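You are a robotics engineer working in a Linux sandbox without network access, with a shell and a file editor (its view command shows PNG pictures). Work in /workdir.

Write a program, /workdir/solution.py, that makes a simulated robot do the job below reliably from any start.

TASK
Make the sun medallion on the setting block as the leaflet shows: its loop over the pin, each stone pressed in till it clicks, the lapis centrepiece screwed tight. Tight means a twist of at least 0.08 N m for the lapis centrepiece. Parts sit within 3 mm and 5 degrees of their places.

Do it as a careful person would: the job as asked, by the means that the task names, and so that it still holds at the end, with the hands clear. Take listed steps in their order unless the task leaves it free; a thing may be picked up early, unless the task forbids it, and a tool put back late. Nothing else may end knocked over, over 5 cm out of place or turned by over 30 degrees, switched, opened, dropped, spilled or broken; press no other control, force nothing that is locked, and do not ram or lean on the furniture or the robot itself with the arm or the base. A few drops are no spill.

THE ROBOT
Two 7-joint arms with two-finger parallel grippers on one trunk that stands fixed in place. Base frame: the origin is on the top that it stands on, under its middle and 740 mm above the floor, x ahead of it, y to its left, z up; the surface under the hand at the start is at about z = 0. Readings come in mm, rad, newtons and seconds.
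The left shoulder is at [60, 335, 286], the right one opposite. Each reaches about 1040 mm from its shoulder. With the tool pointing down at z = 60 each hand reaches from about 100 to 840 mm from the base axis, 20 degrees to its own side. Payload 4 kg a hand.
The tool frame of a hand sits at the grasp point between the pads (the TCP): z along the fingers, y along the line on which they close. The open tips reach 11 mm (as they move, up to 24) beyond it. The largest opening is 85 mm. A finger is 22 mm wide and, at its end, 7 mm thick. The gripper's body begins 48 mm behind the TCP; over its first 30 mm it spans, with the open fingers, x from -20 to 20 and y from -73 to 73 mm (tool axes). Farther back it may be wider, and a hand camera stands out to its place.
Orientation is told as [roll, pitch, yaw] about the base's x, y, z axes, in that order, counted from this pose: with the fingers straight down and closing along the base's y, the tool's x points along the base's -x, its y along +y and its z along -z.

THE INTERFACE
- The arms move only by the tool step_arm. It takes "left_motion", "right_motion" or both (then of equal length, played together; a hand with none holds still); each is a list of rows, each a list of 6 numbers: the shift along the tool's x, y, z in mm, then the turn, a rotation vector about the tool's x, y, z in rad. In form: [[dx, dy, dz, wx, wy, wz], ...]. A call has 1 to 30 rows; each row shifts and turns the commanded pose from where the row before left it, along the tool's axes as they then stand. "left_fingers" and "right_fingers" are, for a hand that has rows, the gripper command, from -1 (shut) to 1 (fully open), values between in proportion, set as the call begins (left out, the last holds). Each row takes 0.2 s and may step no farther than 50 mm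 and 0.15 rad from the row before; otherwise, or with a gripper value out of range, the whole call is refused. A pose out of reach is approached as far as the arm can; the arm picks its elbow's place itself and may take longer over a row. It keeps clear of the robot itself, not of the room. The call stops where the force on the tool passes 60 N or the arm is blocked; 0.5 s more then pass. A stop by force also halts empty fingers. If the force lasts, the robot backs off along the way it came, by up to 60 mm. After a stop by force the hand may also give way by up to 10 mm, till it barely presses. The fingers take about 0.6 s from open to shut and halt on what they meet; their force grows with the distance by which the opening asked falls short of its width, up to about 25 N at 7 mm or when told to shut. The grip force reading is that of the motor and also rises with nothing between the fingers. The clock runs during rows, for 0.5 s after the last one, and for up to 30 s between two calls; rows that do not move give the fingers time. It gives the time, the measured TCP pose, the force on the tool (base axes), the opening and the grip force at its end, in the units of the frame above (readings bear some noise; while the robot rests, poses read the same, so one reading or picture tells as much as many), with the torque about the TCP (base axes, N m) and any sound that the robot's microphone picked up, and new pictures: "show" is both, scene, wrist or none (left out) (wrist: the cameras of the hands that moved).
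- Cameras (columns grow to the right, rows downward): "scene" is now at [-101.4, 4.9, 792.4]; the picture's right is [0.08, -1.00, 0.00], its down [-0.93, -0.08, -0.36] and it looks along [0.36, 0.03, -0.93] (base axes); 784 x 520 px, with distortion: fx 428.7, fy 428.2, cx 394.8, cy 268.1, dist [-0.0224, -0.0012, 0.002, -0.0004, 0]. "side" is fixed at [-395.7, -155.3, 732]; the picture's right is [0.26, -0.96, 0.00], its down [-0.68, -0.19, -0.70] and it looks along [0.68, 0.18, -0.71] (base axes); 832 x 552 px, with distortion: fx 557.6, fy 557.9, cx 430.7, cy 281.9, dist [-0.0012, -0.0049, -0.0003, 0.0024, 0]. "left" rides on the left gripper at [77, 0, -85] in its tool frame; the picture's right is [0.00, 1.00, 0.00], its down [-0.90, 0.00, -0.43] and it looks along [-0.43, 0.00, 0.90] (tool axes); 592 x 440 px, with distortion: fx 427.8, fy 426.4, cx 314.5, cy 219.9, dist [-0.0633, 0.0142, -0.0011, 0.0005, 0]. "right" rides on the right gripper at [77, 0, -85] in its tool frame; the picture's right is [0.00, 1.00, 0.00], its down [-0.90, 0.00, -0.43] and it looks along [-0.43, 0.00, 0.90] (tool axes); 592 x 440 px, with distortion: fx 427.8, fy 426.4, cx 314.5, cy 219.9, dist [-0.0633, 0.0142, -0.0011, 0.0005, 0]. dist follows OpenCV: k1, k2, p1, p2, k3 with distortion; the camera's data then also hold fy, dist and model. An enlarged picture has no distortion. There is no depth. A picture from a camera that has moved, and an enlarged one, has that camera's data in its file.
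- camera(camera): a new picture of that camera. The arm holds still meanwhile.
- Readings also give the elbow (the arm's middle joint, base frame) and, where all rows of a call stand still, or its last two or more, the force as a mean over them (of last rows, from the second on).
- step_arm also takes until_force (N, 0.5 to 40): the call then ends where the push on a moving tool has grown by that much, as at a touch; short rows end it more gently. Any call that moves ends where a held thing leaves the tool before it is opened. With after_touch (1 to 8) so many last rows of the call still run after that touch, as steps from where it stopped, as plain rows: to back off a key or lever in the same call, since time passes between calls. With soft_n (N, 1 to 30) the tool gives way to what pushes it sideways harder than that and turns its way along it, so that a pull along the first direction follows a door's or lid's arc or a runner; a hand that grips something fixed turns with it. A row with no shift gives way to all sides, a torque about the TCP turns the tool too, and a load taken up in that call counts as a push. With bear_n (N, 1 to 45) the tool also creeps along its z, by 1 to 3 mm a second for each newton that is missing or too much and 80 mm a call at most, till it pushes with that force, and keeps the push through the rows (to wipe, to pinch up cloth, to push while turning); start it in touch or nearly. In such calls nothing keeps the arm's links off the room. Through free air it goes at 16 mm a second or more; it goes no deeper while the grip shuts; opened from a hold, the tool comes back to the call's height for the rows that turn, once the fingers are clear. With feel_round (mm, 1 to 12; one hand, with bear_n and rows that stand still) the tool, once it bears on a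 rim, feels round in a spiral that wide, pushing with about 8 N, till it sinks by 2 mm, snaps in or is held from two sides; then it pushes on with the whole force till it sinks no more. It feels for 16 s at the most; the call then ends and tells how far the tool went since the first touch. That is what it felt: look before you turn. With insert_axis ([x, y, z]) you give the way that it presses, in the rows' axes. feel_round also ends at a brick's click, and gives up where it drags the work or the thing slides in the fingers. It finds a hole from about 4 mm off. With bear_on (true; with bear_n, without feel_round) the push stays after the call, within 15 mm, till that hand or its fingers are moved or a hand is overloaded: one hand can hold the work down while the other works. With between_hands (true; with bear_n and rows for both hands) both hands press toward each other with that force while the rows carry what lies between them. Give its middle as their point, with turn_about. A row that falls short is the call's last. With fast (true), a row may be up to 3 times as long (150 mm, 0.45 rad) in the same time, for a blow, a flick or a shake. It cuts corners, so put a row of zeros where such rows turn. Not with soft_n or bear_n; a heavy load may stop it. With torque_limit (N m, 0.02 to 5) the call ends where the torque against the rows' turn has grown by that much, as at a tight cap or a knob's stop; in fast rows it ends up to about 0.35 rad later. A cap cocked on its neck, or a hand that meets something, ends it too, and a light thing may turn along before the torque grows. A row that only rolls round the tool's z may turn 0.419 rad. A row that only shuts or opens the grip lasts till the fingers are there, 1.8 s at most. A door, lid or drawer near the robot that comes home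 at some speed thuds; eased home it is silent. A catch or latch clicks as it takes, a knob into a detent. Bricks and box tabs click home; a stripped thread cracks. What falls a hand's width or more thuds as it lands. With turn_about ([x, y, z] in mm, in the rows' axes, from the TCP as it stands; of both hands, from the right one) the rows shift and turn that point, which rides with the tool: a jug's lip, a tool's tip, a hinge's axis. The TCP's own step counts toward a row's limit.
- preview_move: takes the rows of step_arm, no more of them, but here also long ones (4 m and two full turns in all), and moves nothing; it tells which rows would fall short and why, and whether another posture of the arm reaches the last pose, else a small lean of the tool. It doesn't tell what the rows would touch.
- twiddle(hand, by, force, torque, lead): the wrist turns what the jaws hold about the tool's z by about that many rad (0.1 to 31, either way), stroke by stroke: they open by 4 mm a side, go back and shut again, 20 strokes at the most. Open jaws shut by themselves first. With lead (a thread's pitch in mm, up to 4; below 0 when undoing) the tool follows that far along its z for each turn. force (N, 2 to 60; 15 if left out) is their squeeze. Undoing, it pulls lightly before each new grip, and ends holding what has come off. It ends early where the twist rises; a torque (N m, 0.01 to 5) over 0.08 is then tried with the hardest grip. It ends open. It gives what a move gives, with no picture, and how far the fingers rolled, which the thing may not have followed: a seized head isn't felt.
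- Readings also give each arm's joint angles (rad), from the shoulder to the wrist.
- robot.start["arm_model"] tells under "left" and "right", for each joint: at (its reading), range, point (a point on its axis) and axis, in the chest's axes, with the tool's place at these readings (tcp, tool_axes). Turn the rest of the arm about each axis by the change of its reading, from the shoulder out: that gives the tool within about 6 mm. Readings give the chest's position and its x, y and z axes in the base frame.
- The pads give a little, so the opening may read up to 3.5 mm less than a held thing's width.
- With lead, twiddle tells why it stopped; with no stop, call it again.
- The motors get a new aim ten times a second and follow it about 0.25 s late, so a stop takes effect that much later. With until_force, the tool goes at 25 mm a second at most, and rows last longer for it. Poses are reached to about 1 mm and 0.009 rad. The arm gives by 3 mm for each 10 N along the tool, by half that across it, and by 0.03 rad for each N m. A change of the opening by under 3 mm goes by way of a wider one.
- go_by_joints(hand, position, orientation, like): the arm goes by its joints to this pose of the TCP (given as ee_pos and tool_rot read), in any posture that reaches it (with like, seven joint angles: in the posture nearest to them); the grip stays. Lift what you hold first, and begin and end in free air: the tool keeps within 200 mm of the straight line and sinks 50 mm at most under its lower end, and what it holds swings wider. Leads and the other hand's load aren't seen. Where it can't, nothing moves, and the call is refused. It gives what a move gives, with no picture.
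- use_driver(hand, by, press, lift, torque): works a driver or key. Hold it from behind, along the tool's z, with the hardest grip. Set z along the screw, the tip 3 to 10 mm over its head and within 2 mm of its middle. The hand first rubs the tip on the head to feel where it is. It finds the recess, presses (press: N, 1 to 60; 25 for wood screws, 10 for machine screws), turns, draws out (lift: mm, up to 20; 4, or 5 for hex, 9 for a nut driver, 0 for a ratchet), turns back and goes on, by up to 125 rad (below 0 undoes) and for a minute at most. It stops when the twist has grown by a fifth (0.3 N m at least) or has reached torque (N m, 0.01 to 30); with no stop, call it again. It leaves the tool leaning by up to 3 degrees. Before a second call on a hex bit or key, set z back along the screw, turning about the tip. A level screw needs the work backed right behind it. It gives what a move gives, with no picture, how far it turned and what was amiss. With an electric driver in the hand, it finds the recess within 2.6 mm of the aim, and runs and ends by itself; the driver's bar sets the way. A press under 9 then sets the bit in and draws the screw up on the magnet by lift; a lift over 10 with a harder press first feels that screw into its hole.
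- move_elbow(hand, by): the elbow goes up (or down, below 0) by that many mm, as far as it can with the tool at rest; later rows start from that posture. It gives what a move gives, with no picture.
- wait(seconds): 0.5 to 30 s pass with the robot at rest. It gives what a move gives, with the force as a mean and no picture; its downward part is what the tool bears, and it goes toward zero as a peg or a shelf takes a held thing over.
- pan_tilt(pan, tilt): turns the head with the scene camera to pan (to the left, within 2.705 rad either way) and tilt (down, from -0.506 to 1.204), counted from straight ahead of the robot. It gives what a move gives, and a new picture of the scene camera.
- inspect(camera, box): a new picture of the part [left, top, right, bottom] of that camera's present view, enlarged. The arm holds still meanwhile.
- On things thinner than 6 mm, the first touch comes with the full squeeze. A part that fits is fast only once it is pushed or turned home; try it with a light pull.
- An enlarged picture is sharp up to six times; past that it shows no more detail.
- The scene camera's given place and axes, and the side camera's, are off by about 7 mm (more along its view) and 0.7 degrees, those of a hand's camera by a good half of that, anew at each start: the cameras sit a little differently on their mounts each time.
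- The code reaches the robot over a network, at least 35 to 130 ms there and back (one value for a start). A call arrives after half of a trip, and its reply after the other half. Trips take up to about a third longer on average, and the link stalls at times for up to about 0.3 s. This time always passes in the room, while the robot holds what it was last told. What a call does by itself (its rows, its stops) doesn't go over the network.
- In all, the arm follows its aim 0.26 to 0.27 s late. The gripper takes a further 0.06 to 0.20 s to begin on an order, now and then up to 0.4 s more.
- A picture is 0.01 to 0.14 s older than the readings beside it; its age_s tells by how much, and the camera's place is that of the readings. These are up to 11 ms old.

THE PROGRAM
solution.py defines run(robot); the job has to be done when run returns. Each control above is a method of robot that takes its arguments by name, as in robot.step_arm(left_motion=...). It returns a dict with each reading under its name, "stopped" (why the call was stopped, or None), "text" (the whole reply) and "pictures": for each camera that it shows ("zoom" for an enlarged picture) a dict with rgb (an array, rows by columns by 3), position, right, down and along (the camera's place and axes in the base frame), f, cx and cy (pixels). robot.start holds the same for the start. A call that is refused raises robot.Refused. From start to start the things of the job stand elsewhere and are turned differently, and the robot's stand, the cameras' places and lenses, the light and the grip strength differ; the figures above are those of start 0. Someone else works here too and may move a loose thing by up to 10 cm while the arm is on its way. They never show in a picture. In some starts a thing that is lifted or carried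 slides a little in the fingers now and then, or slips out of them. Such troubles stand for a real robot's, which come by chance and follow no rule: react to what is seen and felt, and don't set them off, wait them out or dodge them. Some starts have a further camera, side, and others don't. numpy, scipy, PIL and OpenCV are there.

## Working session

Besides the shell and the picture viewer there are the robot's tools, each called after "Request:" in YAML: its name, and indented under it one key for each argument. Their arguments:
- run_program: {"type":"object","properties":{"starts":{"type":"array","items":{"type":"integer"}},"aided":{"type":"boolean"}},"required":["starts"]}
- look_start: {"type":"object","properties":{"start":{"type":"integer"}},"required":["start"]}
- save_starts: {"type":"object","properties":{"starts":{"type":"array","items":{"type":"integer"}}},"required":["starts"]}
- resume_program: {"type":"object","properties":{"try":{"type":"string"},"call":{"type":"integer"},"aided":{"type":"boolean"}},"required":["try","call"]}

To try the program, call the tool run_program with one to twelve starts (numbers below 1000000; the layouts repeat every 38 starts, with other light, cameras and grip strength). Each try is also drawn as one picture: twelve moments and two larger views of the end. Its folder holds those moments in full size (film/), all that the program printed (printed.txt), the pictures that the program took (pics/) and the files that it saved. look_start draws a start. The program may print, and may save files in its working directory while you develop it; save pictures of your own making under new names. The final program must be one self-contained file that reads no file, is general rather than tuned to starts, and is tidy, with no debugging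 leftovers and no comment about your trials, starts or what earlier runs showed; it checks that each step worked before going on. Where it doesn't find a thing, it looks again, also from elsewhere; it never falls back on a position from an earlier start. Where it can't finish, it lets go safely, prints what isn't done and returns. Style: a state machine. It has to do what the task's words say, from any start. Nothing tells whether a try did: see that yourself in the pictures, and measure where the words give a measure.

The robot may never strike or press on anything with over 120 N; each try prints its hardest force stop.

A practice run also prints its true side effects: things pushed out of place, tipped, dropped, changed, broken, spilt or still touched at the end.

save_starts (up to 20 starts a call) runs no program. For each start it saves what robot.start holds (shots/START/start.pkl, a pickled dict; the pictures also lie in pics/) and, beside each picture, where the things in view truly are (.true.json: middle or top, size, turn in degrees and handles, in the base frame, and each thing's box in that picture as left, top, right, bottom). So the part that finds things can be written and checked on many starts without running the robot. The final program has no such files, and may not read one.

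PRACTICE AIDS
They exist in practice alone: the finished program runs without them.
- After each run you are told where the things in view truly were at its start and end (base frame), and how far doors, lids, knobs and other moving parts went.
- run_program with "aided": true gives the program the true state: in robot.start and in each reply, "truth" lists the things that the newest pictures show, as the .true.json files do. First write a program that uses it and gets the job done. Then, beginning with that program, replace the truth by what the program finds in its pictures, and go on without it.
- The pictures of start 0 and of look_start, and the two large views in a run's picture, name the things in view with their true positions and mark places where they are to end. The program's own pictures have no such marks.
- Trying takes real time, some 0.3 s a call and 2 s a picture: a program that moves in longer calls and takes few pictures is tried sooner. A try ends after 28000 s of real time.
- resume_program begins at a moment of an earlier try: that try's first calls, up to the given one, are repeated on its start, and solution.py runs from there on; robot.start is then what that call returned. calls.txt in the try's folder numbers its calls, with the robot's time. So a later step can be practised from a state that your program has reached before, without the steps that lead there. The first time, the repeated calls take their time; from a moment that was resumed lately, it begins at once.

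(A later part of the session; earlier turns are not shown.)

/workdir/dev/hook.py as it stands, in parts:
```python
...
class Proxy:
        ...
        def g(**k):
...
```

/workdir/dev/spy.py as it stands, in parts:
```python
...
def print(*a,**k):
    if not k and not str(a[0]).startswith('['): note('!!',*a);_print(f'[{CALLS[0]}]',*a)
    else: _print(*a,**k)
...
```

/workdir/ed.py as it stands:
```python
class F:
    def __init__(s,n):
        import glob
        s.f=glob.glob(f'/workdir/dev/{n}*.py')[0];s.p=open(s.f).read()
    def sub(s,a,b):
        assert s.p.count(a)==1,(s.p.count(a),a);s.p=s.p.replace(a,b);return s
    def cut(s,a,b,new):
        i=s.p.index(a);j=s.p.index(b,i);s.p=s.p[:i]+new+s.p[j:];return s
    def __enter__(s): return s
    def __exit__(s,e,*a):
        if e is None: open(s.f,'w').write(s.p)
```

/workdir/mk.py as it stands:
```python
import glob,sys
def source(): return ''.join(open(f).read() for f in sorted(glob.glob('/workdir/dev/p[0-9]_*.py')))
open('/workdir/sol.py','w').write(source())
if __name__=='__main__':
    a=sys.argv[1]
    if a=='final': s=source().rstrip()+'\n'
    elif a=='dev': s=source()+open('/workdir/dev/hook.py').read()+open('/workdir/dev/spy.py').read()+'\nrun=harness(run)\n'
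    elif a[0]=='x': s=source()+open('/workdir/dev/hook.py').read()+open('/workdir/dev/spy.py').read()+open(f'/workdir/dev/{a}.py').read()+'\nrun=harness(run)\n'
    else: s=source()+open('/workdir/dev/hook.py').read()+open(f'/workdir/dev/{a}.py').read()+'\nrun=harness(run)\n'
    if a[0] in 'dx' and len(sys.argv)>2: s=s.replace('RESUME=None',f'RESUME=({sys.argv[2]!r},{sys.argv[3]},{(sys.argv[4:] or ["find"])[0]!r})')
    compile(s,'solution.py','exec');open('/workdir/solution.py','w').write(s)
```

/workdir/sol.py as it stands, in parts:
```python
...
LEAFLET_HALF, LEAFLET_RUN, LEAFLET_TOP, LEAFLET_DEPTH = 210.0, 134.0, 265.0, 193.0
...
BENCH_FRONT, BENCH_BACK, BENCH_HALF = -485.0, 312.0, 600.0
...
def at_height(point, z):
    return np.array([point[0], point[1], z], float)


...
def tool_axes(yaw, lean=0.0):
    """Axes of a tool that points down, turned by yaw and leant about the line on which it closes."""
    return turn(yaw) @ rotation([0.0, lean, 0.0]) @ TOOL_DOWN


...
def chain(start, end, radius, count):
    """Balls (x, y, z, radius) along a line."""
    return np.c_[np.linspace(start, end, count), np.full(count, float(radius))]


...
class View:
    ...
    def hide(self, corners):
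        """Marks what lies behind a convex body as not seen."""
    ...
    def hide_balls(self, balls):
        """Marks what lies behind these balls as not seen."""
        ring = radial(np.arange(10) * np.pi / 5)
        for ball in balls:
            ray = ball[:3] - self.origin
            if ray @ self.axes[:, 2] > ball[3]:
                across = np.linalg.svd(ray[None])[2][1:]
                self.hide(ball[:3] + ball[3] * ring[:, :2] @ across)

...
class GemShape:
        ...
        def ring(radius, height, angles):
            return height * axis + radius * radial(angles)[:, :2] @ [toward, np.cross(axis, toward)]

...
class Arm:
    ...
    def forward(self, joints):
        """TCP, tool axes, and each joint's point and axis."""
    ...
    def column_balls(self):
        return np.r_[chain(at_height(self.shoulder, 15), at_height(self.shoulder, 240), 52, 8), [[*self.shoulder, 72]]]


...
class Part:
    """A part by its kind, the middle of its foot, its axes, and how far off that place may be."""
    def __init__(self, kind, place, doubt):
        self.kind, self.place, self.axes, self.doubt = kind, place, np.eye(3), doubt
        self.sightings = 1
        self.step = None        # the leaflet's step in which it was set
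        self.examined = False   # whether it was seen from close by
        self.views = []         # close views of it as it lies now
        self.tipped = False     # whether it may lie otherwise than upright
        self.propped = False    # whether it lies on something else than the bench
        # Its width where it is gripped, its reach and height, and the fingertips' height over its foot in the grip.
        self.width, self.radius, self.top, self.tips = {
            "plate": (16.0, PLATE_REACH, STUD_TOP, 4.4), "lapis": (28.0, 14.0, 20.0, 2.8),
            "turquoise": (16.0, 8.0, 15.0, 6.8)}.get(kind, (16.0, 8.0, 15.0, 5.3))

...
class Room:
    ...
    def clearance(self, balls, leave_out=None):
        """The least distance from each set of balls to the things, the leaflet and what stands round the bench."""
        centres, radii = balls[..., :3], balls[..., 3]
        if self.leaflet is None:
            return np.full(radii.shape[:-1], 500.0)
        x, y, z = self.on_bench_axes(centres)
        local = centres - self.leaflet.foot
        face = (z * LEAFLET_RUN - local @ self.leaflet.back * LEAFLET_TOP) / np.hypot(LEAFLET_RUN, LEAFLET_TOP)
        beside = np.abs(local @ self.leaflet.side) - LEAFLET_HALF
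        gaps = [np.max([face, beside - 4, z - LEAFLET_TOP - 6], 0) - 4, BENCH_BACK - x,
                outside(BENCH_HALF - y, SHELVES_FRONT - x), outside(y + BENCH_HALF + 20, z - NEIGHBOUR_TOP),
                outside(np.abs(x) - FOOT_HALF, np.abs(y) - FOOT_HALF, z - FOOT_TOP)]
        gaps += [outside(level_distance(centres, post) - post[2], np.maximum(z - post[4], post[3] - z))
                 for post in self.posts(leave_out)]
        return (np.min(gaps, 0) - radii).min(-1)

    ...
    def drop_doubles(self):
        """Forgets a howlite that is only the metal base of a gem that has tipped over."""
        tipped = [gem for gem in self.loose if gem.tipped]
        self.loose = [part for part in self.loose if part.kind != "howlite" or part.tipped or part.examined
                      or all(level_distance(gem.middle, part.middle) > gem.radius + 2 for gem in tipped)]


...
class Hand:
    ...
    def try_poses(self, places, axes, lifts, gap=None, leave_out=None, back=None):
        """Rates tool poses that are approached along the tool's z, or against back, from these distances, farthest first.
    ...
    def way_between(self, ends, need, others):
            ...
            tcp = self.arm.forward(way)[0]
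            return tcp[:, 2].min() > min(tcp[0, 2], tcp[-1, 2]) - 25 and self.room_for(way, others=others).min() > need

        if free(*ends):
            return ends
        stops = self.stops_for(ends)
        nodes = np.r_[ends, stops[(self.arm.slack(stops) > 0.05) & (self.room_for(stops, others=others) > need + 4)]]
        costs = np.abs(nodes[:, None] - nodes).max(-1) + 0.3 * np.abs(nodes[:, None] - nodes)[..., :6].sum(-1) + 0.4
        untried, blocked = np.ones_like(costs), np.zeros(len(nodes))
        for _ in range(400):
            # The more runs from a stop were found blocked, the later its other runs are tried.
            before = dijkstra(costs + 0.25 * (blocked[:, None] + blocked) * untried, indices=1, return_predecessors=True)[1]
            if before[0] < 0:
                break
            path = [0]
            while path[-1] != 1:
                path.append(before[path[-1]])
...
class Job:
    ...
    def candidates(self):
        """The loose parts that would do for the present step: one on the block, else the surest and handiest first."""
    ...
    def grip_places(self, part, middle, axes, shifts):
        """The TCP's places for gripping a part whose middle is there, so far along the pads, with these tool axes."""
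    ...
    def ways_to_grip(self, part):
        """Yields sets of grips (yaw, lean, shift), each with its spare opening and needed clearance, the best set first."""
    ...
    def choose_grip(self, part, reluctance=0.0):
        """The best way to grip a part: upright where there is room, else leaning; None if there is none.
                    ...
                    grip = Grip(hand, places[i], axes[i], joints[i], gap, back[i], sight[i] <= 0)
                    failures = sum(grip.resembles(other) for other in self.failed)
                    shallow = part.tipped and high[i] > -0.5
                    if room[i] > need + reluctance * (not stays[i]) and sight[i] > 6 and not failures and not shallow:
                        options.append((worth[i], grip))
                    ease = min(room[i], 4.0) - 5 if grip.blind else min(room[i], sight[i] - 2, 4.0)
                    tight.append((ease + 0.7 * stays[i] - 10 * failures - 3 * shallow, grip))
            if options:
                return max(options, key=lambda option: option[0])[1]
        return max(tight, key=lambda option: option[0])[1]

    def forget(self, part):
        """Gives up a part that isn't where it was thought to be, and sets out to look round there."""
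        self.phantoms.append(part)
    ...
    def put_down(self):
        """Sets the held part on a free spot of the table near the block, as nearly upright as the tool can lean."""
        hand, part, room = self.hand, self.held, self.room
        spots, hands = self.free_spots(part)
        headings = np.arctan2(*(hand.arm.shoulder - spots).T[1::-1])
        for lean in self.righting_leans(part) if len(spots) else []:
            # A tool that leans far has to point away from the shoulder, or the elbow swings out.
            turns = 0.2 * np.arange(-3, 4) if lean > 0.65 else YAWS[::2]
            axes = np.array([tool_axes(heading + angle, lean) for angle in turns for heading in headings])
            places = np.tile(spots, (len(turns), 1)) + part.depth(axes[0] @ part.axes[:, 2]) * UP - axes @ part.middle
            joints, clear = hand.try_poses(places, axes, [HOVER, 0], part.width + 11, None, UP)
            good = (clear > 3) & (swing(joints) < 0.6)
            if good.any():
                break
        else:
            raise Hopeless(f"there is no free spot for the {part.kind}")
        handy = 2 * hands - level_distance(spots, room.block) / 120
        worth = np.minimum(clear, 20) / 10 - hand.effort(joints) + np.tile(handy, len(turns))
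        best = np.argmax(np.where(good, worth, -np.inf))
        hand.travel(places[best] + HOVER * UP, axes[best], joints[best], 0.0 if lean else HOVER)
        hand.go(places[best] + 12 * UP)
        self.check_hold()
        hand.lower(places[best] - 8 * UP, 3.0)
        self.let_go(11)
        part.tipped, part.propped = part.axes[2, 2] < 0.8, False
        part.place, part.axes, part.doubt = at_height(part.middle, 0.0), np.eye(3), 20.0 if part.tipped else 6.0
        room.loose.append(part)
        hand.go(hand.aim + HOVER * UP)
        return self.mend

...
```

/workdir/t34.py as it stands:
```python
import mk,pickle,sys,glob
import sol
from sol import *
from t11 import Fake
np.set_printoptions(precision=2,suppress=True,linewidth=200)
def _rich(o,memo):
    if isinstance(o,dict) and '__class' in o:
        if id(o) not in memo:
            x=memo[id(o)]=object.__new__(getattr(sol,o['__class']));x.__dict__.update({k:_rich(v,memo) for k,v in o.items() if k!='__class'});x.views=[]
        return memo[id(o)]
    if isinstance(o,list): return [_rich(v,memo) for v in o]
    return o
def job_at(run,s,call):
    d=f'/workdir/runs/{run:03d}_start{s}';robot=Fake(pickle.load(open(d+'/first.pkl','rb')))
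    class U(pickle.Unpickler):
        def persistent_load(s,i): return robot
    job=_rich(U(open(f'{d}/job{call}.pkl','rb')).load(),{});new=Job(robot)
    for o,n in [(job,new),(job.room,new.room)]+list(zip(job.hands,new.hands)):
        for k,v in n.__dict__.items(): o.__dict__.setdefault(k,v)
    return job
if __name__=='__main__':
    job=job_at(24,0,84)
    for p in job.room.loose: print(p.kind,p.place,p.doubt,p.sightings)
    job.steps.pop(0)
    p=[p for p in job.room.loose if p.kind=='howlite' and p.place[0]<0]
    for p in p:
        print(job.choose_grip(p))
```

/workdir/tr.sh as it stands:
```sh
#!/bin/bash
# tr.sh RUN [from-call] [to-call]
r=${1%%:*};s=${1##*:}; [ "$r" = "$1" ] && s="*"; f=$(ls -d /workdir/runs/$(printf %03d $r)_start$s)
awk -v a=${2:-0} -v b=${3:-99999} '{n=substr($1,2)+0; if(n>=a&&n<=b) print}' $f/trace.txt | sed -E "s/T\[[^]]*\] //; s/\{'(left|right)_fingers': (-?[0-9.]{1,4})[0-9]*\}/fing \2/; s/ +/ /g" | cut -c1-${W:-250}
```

```bash
cd /workdir && rm -rf dev_bak4 && cp -r dev dev_bak4 && python3 - <<'E'
from ed import F
with F('p2') as f:
    f.sub('''        """Marks what lies behind these balls as not seen."""
''','''        """Marks what lies behind these balls as not seen; not so near the table, where a gem may lie before them."""
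''')
    f.sub("self.hide(ball[:3] + ball[3] * ring[:, :2] @ across)","self.hide(np.maximum(ball[:3] + ball[3] * ring[:, :2] @ across, [-np.inf, -np.inf, 22.0]))")
with F('p4') as f:
    f.sub("        return np.r_[chain(at_height(self.shoulder, 15), at_height(self.shoulder, 240), 52, 8), [[*self.shoulder, 72]]]",
"""        sizes = ((12, 47), (40, 48), (70, 49), (102, 50), (136, 52), (170, 52), (205, 52), (240, 52), (self.shoulder[2], 72))
        return np.array([(*self.shoulder[:2], height, radius) for height, radius in sizes])""")
with F('p5') as f:
    f.sub("""        self.propped = False    # whether it lies on something else than the bench
""","""        self.propped = False    # whether it lies on something else than the bench
        self.cornered = False   # whether it can't be gripped with the usual berth round the leaflet
""")
    f.sub("""        gaps = [np.max([face, beside - 4, z - LEAFLET_TOP - 6], 0) - 4, BENCH_BACK - x,""",
"""        berth = -3 if leave_out is not None and leave_out.cornered else 4
        gaps = [np.max([face, beside - 4, z - LEAFLET_TOP - 6], 0) - berth, BENCH_BACK - x,""")
    f.sub("""        untried, blocked = np.ones_like""","""        if len(self.load):
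            # A part is carried low, where it comes to less harm if it falls.
            heights = self.arm.forward(nodes)[0][:, 2]
            costs += np.maximum(heights[:, None], heights) / 150
        untried, blocked = np.ones_like""")
with F('p6') as f:
    f.sub("""                return max(options, key=lambda option: option[0])[1]
""","""                return max(options, key=lambda option: option[0])[1]
        if len(tight) == 1 and part.examined and not part.cornered:
            part.cornered = True
            return self.choose_grip(part, reluctance)
""")
    f.sub("part.tipped, part.propped = part.axes[2, 2] < 0.8, False","part.tipped, part.propped, part.cornered = part.axes[2, 2] < 0.8, False, False")
E
python3 mk.py dev 044_start114 189; cat > t67.py <<'E'
from t34 import *
import time
job=job_at(44,114,200);room=job.room
for p in room.loose+room.fitted+[room.plate]: p.cornered=False
part=job.candidates()[0];part.place=np.array([222.6,-251.1,0]);part.examined=True
t=time.time();g=job.choose_grip(part);print(time.time()-t,g and (g.hand.name,g.place,g.axes[:,2],g.blind,g.gap))
import glob;print(sorted(int(f.split('job')[-1][:-4]) for f in glob.glob('runs/044_start126/job*.pkl')))
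job=job_at(44,126,291);room=job.room
for p in room.loose+room.fitted+[room.plate]: p.cornered=False
part=job.candidates()[0];part.place=np.array([88,290.,0]);part.tipped=False;print(job.hands[0].arm.shoulder)
t=time.time();g=job.choose_grip(part);print(time.time()-t,g and (g.hand.name,g.place,g.axes[:,2],g.blind,g.gap))
E
python3 t67.py; cat dev/hook.py; sed -n 183,192p runs/044_start114/calls.txt | cut -c1-150
```

```text
4.65417218208313 None
[31, 51, 61, 74, 97, 113, 127, 137, 139, 146, 148, 158, 160, 176, 190, 203, 213, 226, 240, 255, 269, 282, 284, 286, 288, 291, 298, 300, 302, 304, 307, 313, 315, 317, 322, 324, 327, 329, 334, 337, 339, 342, 345, 348, 351, 357, 370, 377, 379, 381, 383, 387, 389, 392, 397, 399, 402, 407, 413, 418, 422, 425, 428, 431, 434, 438, 444, 449, 454, 459, 464, 466, 469, 474, 478, 482, 488, 491, 494, 498, 508]

# ======== development harness (not part of the final program)
import pickle, sys, time, traceback, re
np.set_printoptions(precision=2, suppress=True, linewidth=200)
LOG=[];TRACE=[];CALLS=[0]
_vi=View.__init__
def _init(self,picture,*a,**k):
    _vi(self,picture,*a,**k);self.picture=picture
View.__init__=_init
_look=Hand.look
def _lk(self,*a,**k):
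    v=_look(self,*a,**k)
    p=dict(v.picture);p['rgb']=cv2.imencode('.png',p['rgb'])[1]
    LOG.append(dict(tag=sys._getframe(1).f_code.co_name,call=CALLS[0],hand=self.name,place=self.place,axes=self.axes,gap=self.gap,picture=p,mount=self.mount.copy(),calibrated=self.calibrated,truth=Proxy.truth))
    note('   pic',len(LOG)-1,LOG[-1]['tag'])
    return v
Hand.look=_lk
def note(*a):
    TRACE.append(f'[{CALLS[0]}] '+' '.join(f'{x:.2f}' if isinstance(x,(float,np.floating)) else str(x) for x in a))
def say(*a):
    note(*a);print(TRACE[-1])
class Proxy:
    truth=None
    def __init__(s,r): s.r=r;s.start=r.start;s.Refused=r.Refused;Proxy.truth=r.start.get('truth');s.t=0
    def __getattr__(s,n):
        f=getattr(s.r,n)
        def g(**k):
            CALLS[0]+=1
            try: st=f(**k)
            except s.Refused as e: note(n,'REFUSED',e);raise
            if st.get('truth'): Proxy.truth=st['truth']
            h=k.get('hand') or ('left' if 'left_motion' in k else 'right' if 'right_motion' in k else None)
            if h and h+'_ee_pos' in st:
                s.t=st['time_s']
                if 'like' in k and not st['stopped'] and np.abs(np.array(k['like'])-st[h+'_joint angles']).max()>0.3: note('STRAY',np.array(k['like']),st[h+'_joint angles'])
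                ex=[l for l in st['text'].split('\n') if l and not re.match(r'(time_s|(left|right)_(ee_pos|tool_rot|force|mean force|wrist_torque|finger_gap|finger_force|joint angles|elbow)|(left|right) joints allow[^:]*|chest position|chest axes|head pan, tilt): [-0-9., \[\]]*$',l) and l!=st['stopped']]
                o={a:b for a,b in k.items() if a not in('hand','position','orientation','like','left_motion','right_motion')}
                note(f"  {n[:5]} {h[0]} t{st['time_s']} p{st[h+'_ee_pos']} r{st[h+'_tool_rot']} F{st[h+'_force']} T{st[h+'_wrist_torque']} g{st[h+'_finger_gap']}/{st[h+'_finger_force']} q7 {st[h+'_joint angles'][6]}"+(f" {st[h+'_joint angles']} el{st[h+'_elbow']}" if n=='twiddle' else ''),o or '',(st['stopped'] or '').replace('the force on the tool changed by as much as was asked; the commanded pose now lies on the row\'s line, as far along as the tool got','touch'),ex or '')
            return st
        return g
def dump():
    pickle.dump(LOG,open('log.pkl','wb'));open('trace.txt','w').write('\n'.join(TRACE)+'\n')
def harness(f):
    def run(robot):
        t0=time.time();p=Proxy(robot)
        try: f(p)
        except Exception: traceback.print_exc(file=sys.stdout)
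        finally: dump();print(f'calls {CALLS[0]} pics {len(LOG)} sim {p.t} real {time.time()-t0:.0f} cpu {time.process_time():.0f}')
    return run
def keep(name,room,*hands,**more):
    pickle.dump(dict(room={k:((v.foot,v.facing) if k=='leaflet' else v) for k,v in room.__dict__.items()},hands={h.name:dict(mount=h.mount,calibrated=h.calibrated,parked=h.parked,aim=h.aim,aim_axes=h.aim_axes,load=h.load) for h in hands},more=more),open(f'{name}.pkl','wb'));say('kept',name,'at call',CALLS[0])
def pair(robot,room):
    L,R=Hand(robot,'left',room),Hand(robot,'right',room);L.other,R.other=R,L;return L,R
def restore(robot,path,first):
    d=pickle.load(open(path,'rb'));room=Room();room.__dict__.update(d['room']);room.leaflet=Leaflet(*room.leaflet)
    st=pickle.load(open(first,'rb'));pics=st['pictures'];st.update(robot.start);st['pictures']=pics;robot.start=st
    L,R=pair(robot,room)
    for h in(L,R): h.__dict__.update(d['hands'][h.name])
    return room,L,R,d['more']
183 397.9 s go_by_joints
184 399.2 s go_by_joints
185 406.7 s go_by_joints
186 408.9 s go_by_joints
187 411.1 s go_by_joints
188 413.3 s go_by_joints
189 413.4 s camera
190 417.6 s go_by_joints
191 422.8 s go_by_joints
192 425.0 s go_by_jointsTraceback (most recent call last):
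  File "/workdir/t67.py", line 10, in <module>
    part=job.candidates()[0];part.place=np.array([88,290.,0]);part.tipped=False;print(job.hands[0].arm.shoulder)
         ~~~~~~~~~~~~~~~~^^^
IndexError: list index out of range
```

```bash
cd /workdir && cat > t67.py <<'E'
from t34 import *
import time
job=job_at(44,114,200);room=job.room
for p in room.loose+room.fitted+[room.plate]: p.cornered=False
part=job.candidates()[0];part.place=np.array([222.6,-251.1,0]);part.examined=True;part.cornered=True
hand=job.hands[0];print(len(hand.refused))
for ways,spare,need in job.ways_to_grip(part):
    axes, shifts = np.array([tool_axes(*way[:2]) for way in ways]), np.array(ways)[:, 2]
    places=job.grip_places(part,part.middle,axes,shifts)
    q,c=hand.try_poses(places,axes,[80,50,25,0],16+spare,part,-axes[:,:,2])
    print(np.round(ways[c.argmax()],2),spare,c.max().round(1))
job=job_at(44,126,291);room=job.room
for p in room.loose+room.fitted+[room.plate]: p.cornered=False
part=Part('lapis',np.array([88,290.,0]),4);room.loose.append(part);print(job.hands[0].arm.shoulder)
t=time.time();g=job.choose_grip(part);print(time.time()-t,g and (g.hand.name,g.place,g.axes[:,2],g.blind,g.gap))
E
python3 t67.py
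```

```text
0
[0.26 0.   0.  ] 11 -15.9
[ 0.  0. -6.] 10 -12.0
[ 0.  0. -6.] 6 -12.0
[3.93 0.2  0.  ] 10 -4.7
[4.19 0.2  6.  ] 8 -2.4
[ 1.18 -0.35  0.  ] 10 -5.3
[ 1.18 -0.35 -6.  ] 8 -6.6
[2.88 0.5  5.  ] 8 -9.8
[ 2.23  0.62 -5.  ] 6 -19.2
[2.23 0.62 8.  ] 6 -17.0
[ 0.26 -0.12 -8.  ] 6 -6.1
[4.32 0.25 8.  ] 6 -2.8
[ 6.02 -0.4  -8.  ] 6 -10.6
[ 60.1 330.1 285.6]
2.3688902854919434 ('right', array([ 98.09, 276.85,  27.46]), array([-0.24,  0.31, -0.92]), np.False_, np.float64(34.0))
```

```bash
cd /workdir && python3 - <<'E'
from ed import F
with F('p6') as f:
    f.sub("(0.12, 8, 6, 0.5), (0.25, 8, 6, 0.5), (0.4, 8, 6, 0.5))","(0.1, 8, 6, 0.5), (0.2, 8, 6, 0.5), (0.3, 8, 6, 0.5), (0.42, 8, 6, 0.5))")
E
cat dev/spy.py | sed -n 1,70p; python3 mk.py dev 044_start114 189; python3 t67.py | tail -8
```

```text
SNAPS=set()
def _spy(name):
    f=getattr(Job,name)
    def g(self,*a,**k):
        name in('mend','find','sweep','guess') or note('==',name,self.steps[0] if self.steps else '',*a)
        if name in('find','inspect') and CALLS[0] not in SNAPS: snap(self);SNAPS.add(CALLS[0])
        return f(self,*a,**k)
    g.__name__=name;setattr(Job,name,g)
def snap(job):
    import io
    class P(pickle.Pickler):
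        def persistent_id(s,o): return 'robot' if o is job.robot else None
    b=io.BytesIO();P(b).dump(_plain(job,{}));open(f'job{CALLS[0]}.pkl','wb').write(b.getvalue())
def _plain(o,memo):
    if isinstance(o,(Job,Hand,Room,Part,Leaflet,Grip,Arm)):
        if id(o) not in memo:
            d=memo[id(o)]={'__class':type(o).__name__};d.update({k:_plain(v,memo) for k,v in o.__dict__.items() if k not in('survey','searches','first_looks','views','mishaps')})
        return memo[id(o)]
    if isinstance(o,list): return [_plain(v,memo) for v in o]
    return o
def _rich(o,memo):
    if isinstance(o,dict) and '__class' in o:
        if id(o) not in memo:
            x=memo[id(o)]=object.__new__(globals()[o['__class']]);x.__dict__.update({k:_rich(v,memo) for k,v in o.items() if k!='__class'});x.views=[]
        return memo[id(o)]
    if isinstance(o,list): return [_rich(v,memo) for v in o]
    return o
for _n in 'survey calibrate find approach grasp put_down lay_plate carry_gem press_stone start_thread tighten inspect recover give_up peer_at look_from_head press_home search_block search_plate check_plate take_stray unscrew sweep guess mend'.split():
    if hasattr(Job,_n): _spy(_n)
def _f(x):
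    if isinstance(x,np.ndarray) and x.shape==(3,3): return np.degrees(Rotation.from_matrix(x).as_euler('xyz'))
    if isinstance(x,(tuple,list)): return '('+' '.join(str(_f(y)) for y in x)+')'
    if isinstance(x,(float,np.floating)): return round(float(x),3)
    if isinstance(x,Leaflet): return f'{x.foot} {np.degrees(x.facing):.1f}'
    if isinstance(x,Grip): return f'{x.hand.name} {x.place} {_f(x.axes@TOOL_DOWN)} gap {x.gap}'
    return x
def _tell(name,cls=None):
    f=getattr(cls,name) if cls else globals()[name]
    def g(*a,**k):
        r=f(*a,**k);note('     >',name,_f(r));return r
    if cls: setattr(cls,name,g)
    else: globals()[name]=g
for _n in 'find_leaflet find_block find_plate find_loop find_stray pose_plate find_gems fit_plate fit_mount find_pins fit_gem pose_gem kind_at'.split(): _tell(_n)
for _n in 'choose_grip misfit foot_height press_on'.split(): _tell(_n,Job)
_hv=Job.head_view
def _headv(self,picture,*a,**k):
    p=dict(picture);p['rgb']=cv2.imencode('.png',p['rgb'])[1];LOG.append(dict(tag='head',call=CALLS[0],hand='scene',place=np.zeros(3),picture=p));note('   pic',len(LOG)-1,'head');return _hv(self,picture,*a,**k)
Job.head_view=_headv
_print=print
def print(*a,**k):
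    if not k and not str(a[0]).startswith('['): note('!!',*a);_print(f'[{CALLS[0]}]',*a)
    else: _print(*a,**k)
RESUME=None
if RESUME:
    def run(robot):
        folder,call,state=RESUME
        class U(pickle.Unpickler):
            def persistent_load(s,i): return robot
        job=_rich(U(open(f'/workdir/runs/{folder}/job{call}.pkl','rb')).load(),{});CALLS[0]=call
        fresh=pickle.load(open(f'/workdir/runs/{folder}/first.pkl','rb'));robot.start=fresh
        new=Job(robot)
        for o,n in [(job,new),(job.room,new.room)]+list(zip(job.hands,new.hands)):
            for k,v in n.__dict__.items(): o.__dict__.setdefault(k,v)
        job.room.outlines=[o for o in job.room.outlines if isinstance(o,Part)];job.phantoms=[o for o in job.phantoms if isinstance(o,Part)]
        if job.steps: job.plan_searches()
        job.survey=getattr(job,state);job.work()
else:
    _run=run
    def run(robot):
        pickle.dump(dict(robot.start),open('first.pkl','wb'));_run(robot)
[ 2.23  0.62 -5.  ] 6 -19.2
[2.23 0.62 8.  ] 6 -17.0
[ 0.13 -0.1  -8.  ] 6 -6.2
[4.19 0.2  8.  ] 6 -0.3
[ 1.18 -0.3  -8.  ] 6 -2.8
[2.75 0.42 8.  ] 6 -10.6
[ 60.1 330.1 285.6]
2.1222565174102783 ('right', array([ 98.32, 276.56,  27.47]), array([-0.25,  0.32, -0.91]), np.False_, np.float64(34.0))
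```

```bash
cd /workdir && sed -i '1i Part.cornered=False' dev/spy.py && sed -i 's/^from t11 import Fake/from t11 import Fake\nPart.cornered=False/' t34.py && python3 mk.py dev 044_start114 189 && sed -n 278,284p runs/044_start126/calls.txt; grep -c REFUSED runs/044_start126/trace.txt runs/044_start114/trace.txt; grep REFUSED runs/044_start126/trace.txt | cut -c1-60
```

```text
278 551.5 s step_arm
279 553.2 s step_arm
280 554.2 s step_arm
281 556.8 s wait
282 557.6 s step_arm
283 558.7 s go_by_joints
284 558.7 s camera
runs/044_start126/trace.txt:0
runs/044_start114/trace.txt:0
```

Request:
resume_program:
  try: "044_start114"
  call: 189

```text
start 114: the program ran to its end; ended at 767 s after 135 calls; force stops 0; side effects: none; picture: runs/045_start114/film.png
truly, at the start (base frame, mm): brass sun plate middle [306.0, 257.0, 10.0], turned -35.0 degrees; carnelian stone middle [164.0, 55.0, 7.0], turned 174.0 degrees; carnelian stone middle [139.0, -226.0, 7.0], turned 55.0 degrees; howlite stone middle [345.0, 89.0, 7.0], turned 174.0 degrees; turquoise stone middle [154.0, -279.0, 7.0], turned -158.0 degrees; turquoise stone middle [214.0, -47.0, 7.0], turned -6.0 degrees; amethyst stone middle [137.0, -68.0, 7.0], turned 160.0 degrees; amethyst stone middle [241.0, -76.0, 7.0], turned 67.0 degrees; lapis centrepiece middle [102.0, 171.0, 10.0], turned -88.0 degrees; leaflet middle [419.0, -133.0, 133.0], turned -134.0 degrees
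truly, at the end (base frame, mm): brass sun plate middle [284.0, 21.0, 56.0], turned -136.0 degrees; carnelian stone middle [317.0, 7.0, 56.0], turned 174.0 degrees; carnelian stone middle [297.0, -13.0, 56.0], turned 23.0 degrees; howlite stone middle [269.0, -12.0, 56.0], turned 143.0 degrees; howlite stone middle [318.0, 35.0, 56.0], turned -128.0 degrees; turquoise stone middle [250.0, 8.0, 56.0], turned -170.0 degrees; turquoise stone middle [298.0, 55.0, 56.0], turned -67.0 degrees; amethyst stone middle [270.0, 55.0, 56.0], turned 85.0 degrees; amethyst stone middle [250.0, 36.0, 56.0], turned 104.0 degrees; lapis centrepiece middle [284.0, 21.0, 69.0], turned -28.0 degrees
[323] The medallion is finished.
[324] calls 324 pics 27 sim 766.5 real 332 cpu 30
```

```bash
cd /workdir && W=170 ./tr.sh 45:114 189 235 | grep -v "pic " | head -70; python3 mk.py dev 044_start126 282
```

```text
[189] == approach ('turquoise', -112.5)
[189] > choose_grip None
[189] == peer_at ('turquoise', -112.5) [ 220.68 -251.77 0. ]
[190] go_by r t415.1 p[150.2, -236.8, 439.9] r[0.009, -0.002, -2.14] F[0.0, 0.2, 0.3] g22.4/0.1 q7 0.134 
[191] go_by r t420.4 p[-157.6, -227.3, 440.4] r[0.004, -0.002, -0.312] F[-0.2, 0.4, -0.3] g22.4/0.0 q7 0.14 
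[192] go_by l t422.6 p[189.2, -227.4, 150.9] r[-0.175, 0.289, 1.044] F[-0.5, -0.2, 0.0] g0.0/21.4 q7 0.752 
[193] go_by l t424.9 p[208.6, -216.2, 157.7] r[-0.195, 0.117, 0.557] F[-0.3, -0.3, -0.7] g0.0/21.0 q7 1.274 
[194] go_by l t427.2 p[226.9, -201.1, 171.1] r[-0.115, 0.004, 0.059] F[0.0, -0.2, 0.1] g0.0/21.3 q7 1.803 
[195] go_by l t429.6 p[243.5, -183.5, 188.0] r[-0.002, 0.0, -0.431] F[0.0, 0.4, -0.8] g0.0/21.3 q7 2.335 
[196] go_by l t430.8 p[207.8, -244.6, 158.0] r[0.002, 0.005, -0.525] F[0.0, 0.4, 0.4] g0.0/21.1 q7 2.356 
[197] > find_gems ((turquoise [ 192.11 -187.6 0. ]))
[198] > pose_gem ([ 223.81 -243.7 7.5 ] [0. 0. 1.] 0.092 howlite)
[198] == peer_at ('turquoise', -112.5) [ 197.51 -261.17 0. ]
[199] go_by l t434.5 p[189.9, -248.4, 158.4] r[-0.001, 0.0, -1.046] F[-0.7, -0.4, -0.8] g0.0/20.7 q7 2.806 
[200] > find_gems ((turquoise [ 191.47 -187.71 0. ]))
[200] == peer_at ('turquoise', -112.5) [ 239.91 -275.39 0. ]
[201] go_by l t436.0 p[208.5, -244.5, 157.4] r[0.002, 0.007, -0.974] F[-0.1, -0.3, 0.2] g0.0/20.8 q7 2.773 
[202] go_by l t439.4 p[168.9, -233.8, 136.5] r[0.0, -0.448, -0.52] F[0.0, 0.0, 0.2] g0.0/21.1 q7 1.885 
[203] > find_gems ((turquoise [ 193.43 -186.78 0. ]))
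[203] == peer_at ('turquoise', -112.5) [ 183.55 -162.15 0. ]
[204] go_by l t441.8 p[168.8, -162.2, 158.9] r[0.0, -0.001, 0.002] F[-0.1, 0.2, 0.5] g0.0/20.8 q7 1.766 
[205] > find_gems ((amethyst [241.96 -76.26 0. ]) (amethyst [137.96 -68.12 0. ]) (turquoise [ 192.84 -187.02 0. ]))
[205] == approach ('turquoise', -112.5)
[205] > choose_grip left [ 192.84 -187.02 30.88] [ 0. 0. -45.] gap 27.0
[206] step_ l t444.4 p[168.9, -162.3, 158.6] r[0.0, -0.001, 0.002] F[-0.3, -0.5, 0.6] g27.0/0.1 q7 1.766 fing -0.36 
[207] go_by l t447.6 p[193.2, -187.5, 111.0] r[0.002, 0.004, -0.782] F[0.3, 0.8, 0.0] g27.0/0.1 q7 2.569 
[208] > find_gems ((amethyst [239.45 -79.26 0. ]) (turquoise [ 191.88 -187.49 0. ]))
[208] > choose_grip left [ 191.88 -187.49 30.88] [ 0. 0. -45.] gap 27.0
[208] == grasp ('turquoise', -112.5)
[209] step_ l t449.7 p[190.5, -187.5, 51.2] r[0.002, 0.004, -0.782] F[-1.0, -0.9, -0.3] g27.0/0.2 q7 2.566 fing -0.36 
[210] > pose_gem ([ 189.77 -188. 8. ] [0.96 0.28 0. ] 1.217 turquoise)
[211] step_ l t452.1 p[191.7, -187.2, 111.5] r[0.0, 0.004, -0.782] F[-0.1, 0.6, 0.5] g27.0/0.1 q7 2.576 
[211] == approach ('turquoise', -112.5)
[211] > choose_grip left [ 189.77 -188. 25.48] [ 0. 0. -45.] gap 29.0
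[212] go_by l t453.3 p[189.4, -187.7, 105.4] r[0.002, 0.004, -0.782] F[0.5, 0.5, -0.8] g27.0/0.0 q7 2.571 
[213] > find_gems ((turquoise [ 192.13 -187.43 0. ]) (None [235.18 -84.31 0. ]))
[213] > choose_grip left [ 189.77 -188. 25.48] [ 0. 0. -45.] gap 29.0
[213] == grasp ('turquoise', -112.5)
[214] step_ l t455.5 p[190.1, -187.7, 45.0] r[-0.003, -0.002, -0.782] F[-0.1, -0.6, 0.1] g28.8/0.0 q7 2.58 fing -0.31 
[215] > pose_gem ([ 189.77 -188. 8. ] [0.96 0.28 0. ] 1.223 turquoise)
[215] > pose_gem ([ 189.77 -188. 8. ] [0.96 0.28 0. ] 1.22 turquoise)
[215] > fit_gem ([ 189.85 -188.16 8. ] 1.149)
[216] step_ l t461.8 p[189.9, -188.4, 25.6] r[-0.003, 0.0, -0.782] F[0.0, -0.5, -0.9] g28.8/0.0 q7 2.574 {'until_force': 4.0} 
[217] step_ l t463.9 p[189.9, -188.4, 25.6] r[-0.003, -0.002, -0.782] F[0.3, -0.6, 0.9] g17.4/25.3 q7 2.574 fing -1.0 
[218] step_ l t465.7 p[191.0, -188.7, 105.5] r[0.0, 0.002, -0.784] F[-0.1, 0.2, 0.2] g17.4/26.3 q7 2.58 
[218] == put_down ('turquoise', -112.5)
[219] go_by l t469.6 p[385.4, 123.8, 105.5] r[0.0, 0.005, 0.482] F[0.0, -0.6, -1.0] g17.4/25.6 q7 2.075 
[220] step_ l t471.0 p[385.1, 123.4, 38.9] r[-0.002, -0.002, 0.48] F[-0.1, -0.2, 0.6] g14.8/25.4 q7 2.046 
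[221] step_ l t473.6 p[384.6, 123.4, 24.3] r[-0.002, -0.002, 0.482] F[0.0, -0.3, 1.2] g14.8/25.4 q7 2.04 {'until_force': 3.0} stopped in row 10 (left hand): touch 
[222] step_ l t475.6 p[384.6, 123.4, 24.3] r[-0.002, -0.002, 0.482] F[-0.3, 0.9, -0.4] g27.7/0.1 q7 2.04 fing -0.36 
[223] step_ l t477.2 p[385.4, 122.1, 103.4] r[-0.002, -0.002, 0.48] F[-0.5, -0.3, 0.1] g27.7/0.1 q7 2.039 
[223] == approach ('turquoise', -112.5)
[223] > choose_grip left [377.8 119.67 26.85] [ 0. -8.59 30. ] gap 27.0
[224] go_by l t479.0 p[366.9, 114.1, 105.7] r[0.0, -0.152, 0.527] F[0.1, 0.4, -0.2] g27.7/0.0 q7 1.742 
[225] > find_gems ((turquoise [383.07 125.53 0. ]))
[225] > choose_grip left [376.53 121.76 26.85] [ 0. -8.59 30. ] gap 27.0
[225] == grasp ('turquoise', -112.5)
[226] step_ l t481.2 p[374.4, 120.3, 45.9] r[0.0, -0.152, 0.527] F[0.1, -0.3, 0.0] g27.7/0.2 q7 1.716 fing -0.36 
[227] > pose_gem ([384.45 124.22 8. ] [-0.44 0.9 0. ] 1.009 turquoise)
[228] step_ l t483.8 p[366.2, 113.1, 106.1] r[0.0, -0.152, 0.527] F[-0.5, 0.1, -0.8] g27.7/0.2 q7 1.717 
[228] == approach ('turquoise', -112.5)
[228] > choose_grip right [381.14 131.01 26.85] [ -0. -8.59 -64.01] gap 27.0
[229] go_by l t488.4 p[185.7, 297.8, 439.8] r[-0.002, -0.003, 1.068] F[-0.2, -0.2, -0.4] g27.7/0.0 q7 1.698 
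[230] go_by r t490.5 p[-122.0, -288.9, 470.9] r[0.005, 0.002, -0.173] F[0.4, -0.4, 0.7] g22.4/0.1 q7 0.168 
[231] go_by r t493.6 p[1.7, -128.1, 259.5] r[-0.003, -0.004, -0.321] F[0.5, -0.2, -0.3] g22.4/0.0 q7 0.965 
[232] go_by r t495.3 p[74.9, -120.6, 259.9] r[-0.002, -0.002, -0.672] F[0.6, 0.5, -0.4] g22.4/0.1 q7 0.962 
[233] go_by r t498.7 p[375.7, 141.6, 105.1] r[0.002, -0.148, -1.119] F[0.0, -0.3, 0.1] g22.4/0.1 q7 0.942 
[234] > find_gems ((turquoise [383.54 124.31 0. ]))
[234] > choose_grip right [381.14 131.01 26.85] [ -0. -8.59 -64.01] gap 27.0
[234] == grasp ('turquoise', -112.5)
```

Request:
resume_program:
  try: "044_start126"
  call: 282

```text
start 126: the program ran to its end; ended at 2051 s after 556 calls; force stops 0; side effects: none; picture: runs/046_start126/film.png
truly, at the start (base frame, mm): brass sun plate middle [291.0, 327.0, 10.0], turned 59.0 degrees; carnelian stone middle [258.0, 166.0, 7.0], turned -108.0 degrees; carnelian stone middle [294.0, -85.0, 7.0], turned -52.0 degrees; howlite stone middle [126.0, -115.0, 7.0], turned 68.0 degrees; howlite stone middle [228.0, -103.0, 7.0], turned -95.0 degrees; turquoise stone middle [144.0, -49.0, 7.0], turned -95.0 degrees; turquoise stone middle [119.0, 60.0, 7.0], turned 74.0 degrees; amethyst stone middle [208.0, -171.0, 7.0], turned -135.0 degrees; amethyst stone middle [120.0, 181.0, 7.0], turned -34.0 degrees; lapis centrepiece middle [34.0, 196.0, 10.0], turned -61.0 degrees; leaflet middle [478.0, -36.0, 133.0], turned -86.0 degrees
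truly, at the end (base frame, mm): brass sun plate middle [285.0, 66.0, 56.0], turned -90.0 degrees; carnelian stone middle [318.0, 79.0, 56.0], turned -91.0 degrees; carnelian stone middle [318.0, 51.0, 56.0], turned -19.0 degrees; howlite stone middle [299.0, 99.0, 56.0], turned -90.0 degrees; howlite stone middle [298.0, 32.0, 56.0], turned -62.0 degrees; turquoise stone middle [270.0, 32.0, 56.0], turned 89.0 degrees; turquoise stone middle [271.0, 99.0, 56.0], turned 103.0 degrees; amethyst stone middle [251.0, 52.0, 56.0], turned 145.0 degrees; amethyst stone middle [251.0, 80.0, 56.0], turned -34.0 degrees; lapis centrepiece middle [88.0, 290.0, 10.0], turned -61.0 degrees
[313] Setback: the lapis gives no steady aim
[339] Setback: the lapis gives no steady aim
[365] Setback: the lapis gives no steady aim
[397] Setback: the lapis gives no steady aim
[423] Setback: the lapis gives no steady aim
[449] Setback: the lapis gives no steady aim
[475] Setback: the lapis gives no steady aim
[508] Setback: the lapis gives no steady aim
[534] Setback: the lapis gives no steady aim
[560] Setback: the lapis gives no steady aim
[586] Setback: the lapis gives no steady aim
[618] Setback: the lapis gives no steady aim
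[644] Setback: the lapis gives no steady aim
[670] Setback: the lapis gives no steady aim
[696] Setback: the lapis gives no steady aim
[727] Setback: the lapis gives no steady aim
[753] Setback: the lapis gives no steady aim
[779] Setback: the lapis gives no steady aim
[805] Setback: the lapis gives no steady aim
[836] Setback: the lapis gives no steady aim
[836] Stopping: too much went wrong
[837] Not done: lapis
[838] calls 838 pics 308 sim 2051.1 real 2325 cpu 1102
```

```bash
cd /workdir && W=170 ./tr.sh 46:126 282 340 | grep -v "step_" | head -90
```

```text
[282] == look_from_head ('lapis', None) True
[283] go_by r t558.7 p[31.8, 195.1, 105.8] r[-0.003, 0.0, -0.525] F[-0.7, 0.2, 0.6] g0.0/20.8 q7 0.946 
[284] go_by r t560.0 p[68.8, 136.7, 144.9] r[0.0, 0.0, -0.59] F[-0.6, -0.1, 1.2] g0.0/20.5 q7 0.983 
[285] go_by r t563.5 p[185.7, -297.5, 439.9] r[-0.003, 0.0, -1.814] F[-0.3, -0.2, 0.4] g0.0/21.5 q7 0.969 
[286] pic 0 head
[286] > find_leaflet [381.13 -41.41 0. ] 3.6
[286] > find_gems ((lapis [ 96.86 290.13 0. ]))
[287] pic 1 head
[287] > find_gems ()
[288] pic 2 head
[288] > find_gems ((lapis [ 95.94 289.5 0. ]))
[289] pic 3 head
[289] > find_gems ()
[290] pic 4 head
[290] > find_gems ()
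[290] == approach ('lapis', None)
[290] > choose_grip right [105.66 279.78 27.38] [ 0. -20.05 135. ] gap 36.0
[292] go_by r t582.0 p[125.1, 260.7, 102.5] r[0.0, -0.351, 2.36] F[-0.2, -0.9, 0.5] g35.8/0.1 q7 -1.946 
[293] pic 5 look_round
[293] > find_gems ((lapis [ 85.71 292.67 0. ]))
[293] > choose_grip None
[293] == peer_at ('lapis', None) [ 85.71 292.67 0. ]
[294] go_by r t585.7 p[126.9, 221.8, 136.6] r[0.002, -0.449, 2.093] F[0.1, 0.6, -1.1] g35.8/0.0 q7 -2.119 
[295] pic 6 look_round
[295] > find_gems ((lapis [ 86.18 293.5 0. ]))
[296] pic 7 examine
[296] > pose_gem ([ 87.78 290.59 10. ] [0. 0. 1.] 0.935 lapis)
[296] > choose_grip right [ 98.1 277.14 27.47] [ 0. -24.06 127.5 ] gap 34.0
[297] go_by r t590.6 p[117.9, 250.8, 100.0] r[0.0, -0.419, 2.224] F[1.0, -0.1, 0.5] g35.8/0.1 q7 -2.054 
[298] pic 8 look_round
[298] > find_gems ((lapis [ 85.73 293.41 0. ]))
[298] > choose_grip None
[298] > choose_grip None
[298] == peer_at ('lapis', None) [ 85.73 293.41 0. ]
[299] go_by r t595.7 p[126.5, 222.2, 136.6] r[0.0, -0.451, 2.095] F[-0.6, 0.1, 0.6] g35.8/0.1 q7 -2.138 
[300] pic 9 look_round
[300] > find_gems ((lapis [ 86.31 293.55 0. ]))
[301] pic 10 examine
[301] > pose_gem ([ 87.91 290.64 10. ] [0. 0. 1.] 0.946 lapis)
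[301] > pose_gem ([ 87.91 290.78 10. ] [0. 0. 1.] 0.945 lapis)
[301] > fit_gem ([ 87.99 290.7 10. ] 0.854)
[301] > choose_grip right [ 98.31 277.26 27.47] [ 0. -24.06 127.5 ] gap 34.0
[302] go_by r t605.1 p[118.3, 251.2, 100.0] r[0.0, -0.421, 2.224] F[0.3, 0.0, 0.4] g35.8/0.1 q7 -2.072 
[303] pic 11 look_round
[303] > find_gems ((lapis [ 85.43 293.2 0. ]))
[303] > choose_grip None
[303] == peer_at ('lapis', None) [ 85.43 293.2 0. ]
[304] go_by r t608.3 p[126.6, 221.7, 136.6] r[0.0, -0.451, 2.091] F[-0.7, -0.1, 0.3] g35.8/0.1 q7 -2.129 
[305] pic 12 look_round
[305] > find_gems ((lapis [ 86.17 293.63 0. ]))
[306] pic 13 examine
[306] > pose_gem ([ 87.77 290.43 10. ] [0. 0. 1.] 0.948 lapis)
[306] > pose_gem ([ 87.77 290.72 10. ] [0. 0. 1.] 0.95 lapis)
[306] > fit_gem ([ 87.69 290.64 10. ] 0.861)
[306] > choose_grip right [ 98.01 277.19 27.47] [ 0. -24.06 127.5 ] gap 34.0
[307] go_by r t618.4 p[117.6, 251.1, 99.8] r[0.005, -0.419, 2.22] F[0.1, -0.1, -0.1] g35.8/0.0 q7 -2.066 
[308] pic 14 look_round
[308] > find_gems ((lapis [ 85.74 293.13 0. ]))
[308] > choose_grip None
[308] == peer_at ('lapis', None) [ 85.74 293.13 0. ]
[309] go_by r t621.8 p[126.9, 222.0, 137.0] r[-0.002, -0.45, 2.095] F[-0.2, 0.1, -0.1] g35.8/0.1 q7 -2.119 
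[310] pic 15 look_round
[310] > find_gems ((lapis [ 86.45 293.65 0. ]))
[311] pic 16 examine
[311] > pose_gem ([ 87.76 290.45 10. ] [0. 0. 1.] 0.947 lapis)
[311] > pose_gem ([ 87.9 290.74 10. ] [0. 0. 1.] 0.945 lapis)
[311] > fit_gem ([ 88.06 290.74 10. ] 0.85)
[311] > choose_grip right [ 98.38 277.29 27.47] [ 0. -24.06 127.5 ] gap 34.0
[312] go_by r t630.8 p[118.6, 251.5, 100.2] r[-0.002, -0.419, 2.225] F[0.5, 0.4, 1.1] g35.8/0.2 q7 -2.054 
[313] pic 17 look_round
[313] > find_gems ((lapis [ 85.16 293.01 0. ]))
[313] > choose_grip None
[313] !! Setback: the lapis gives no steady aim
[313] == recover ('lapis', None)
[314] == approach ('lapis', None)
[314] > choose_grip None
[314] == peer_at ('lapis', None) [ 85.16 293.01 0. ]
[315] go_by r t636.8 p[126.1, 222.0, 136.6] r[0.001, -0.454, 2.093] F[0.2, 0.0, 0.2] g35.8/0.1 q7 -2.133 
[316] pic 18 look_round
[316] > find_gems ((lapis [ 86.16 293.24 0. ]))
[317] pic 19 examine
[317] > pose_gem ([ 87.76 290.62 10. ] [0. 0. 1.] 0.96 lapis)
[317] > pose_gem ([ 87.76 290.62 10. ] [0. 0. 1.] 0.954 lapis)
[317] > fit_gem ([ 87.68 290.62 10. ] 0.867)
[317] > choose_grip right [ 98. 277.18 27.47] [ 0. -24.06 127.5 ] gap 34.0
[318] go_by r t648.5 p[117.4, 251.2, 100.0] r[0.002, -0.419, 2.225] F[-0.4, -0.1, -0.2] g35.8/0.1 q7 -2.07 
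[319] pic 20 look_round
[319] > find_gems ((lapis [ 85.59 293.54 0. ]))
[319] > choose_grip None
[319] == peer_at ('lapis', None) [ 85.59 293.54 0. ]
```

```bash
cd /workdir && python3 - <<'E'
from ed import F
with F('p5') as f:
    f.sub("surer = doubt < gem.doubt if gem.tipped else doubt <= gem.doubt and kind == gem.kind",
          "surer = doubt < gem.doubt if gem.tipped or gem.examined else doubt <= gem.doubt and kind == gem.kind")
with F('p6') as f:
    f.sub("""        part.examined = True
        self.room.drop_doubles()""","""        part.examined, part.doubt = True, min(part.doubt, 4.0)
        self.room.drop_doubles()""")
E
python3 mk.py dev 044_start126 282
```

```text
(no output)
```

Request:
resume_program:
  try: "044_start126"
  call: 282

```text
start 126: the program ran to its end; ended at 1166 s after 255 calls; force stops 0; side effects: none; picture: runs/047_start126/film.png
truly, at the start (base frame, mm): brass sun plate middle [291.0, 327.0, 10.0], turned 59.0 degrees; carnelian stone middle [258.0, 166.0, 7.0], turned -108.0 degrees; carnelian stone middle [294.0, -85.0, 7.0], turned -52.0 degrees; howlite stone middle [126.0, -115.0, 7.0], turned 68.0 degrees; howlite stone middle [228.0, -103.0, 7.0], turned -95.0 degrees; turquoise stone middle [144.0, -49.0, 7.0], turned -95.0 degrees; turquoise stone middle [119.0, 60.0, 7.0], turned 74.0 degrees; amethyst stone middle [208.0, -171.0, 7.0], turned -135.0 degrees; amethyst stone middle [120.0, 181.0, 7.0], turned -34.0 degrees; lapis centrepiece middle [34.0, 196.0, 10.0], turned -61.0 degrees; leaflet middle [478.0, -36.0, 133.0], turned -86.0 degrees
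truly, at the end (base frame, mm): brass sun plate middle [285.0, 66.0, 56.0], turned -90.0 degrees; carnelian stone middle [318.0, 79.0, 56.0], turned -91.0 degrees; carnelian stone middle [318.0, 51.0, 56.0], turned -19.0 degrees; howlite stone middle [299.0, 99.0, 56.0], turned -90.0 degrees; howlite stone middle [298.0, 32.0, 56.0], turned -62.0 degrees; turquoise stone middle [270.0, 32.0, 56.0], turned 89.0 degrees; turquoise stone middle [271.0, 99.0, 56.0], turned 103.0 degrees; amethyst stone middle [251.0, 52.0, 56.0], turned 145.0 degrees; amethyst stone middle [251.0, 80.0, 56.0], turned -34.0 degrees; lapis centrepiece middle [86.0, 292.0, 10.0], turned -64.0 degrees
[303] Setback: the fingers didn't close on the lapis
[309] Setback: there is no room to grip the lapis
[314] Setback: there is no room to grip the lapis
[451] Setback: there is no room to grip the lapis
[456] Setback: there is no room to grip the lapis
[537] Stopping: no lapis was found
[537] Not done: lapis
[537] calls 537 pics 86 sim 1161.3 real 865 cpu 107
```

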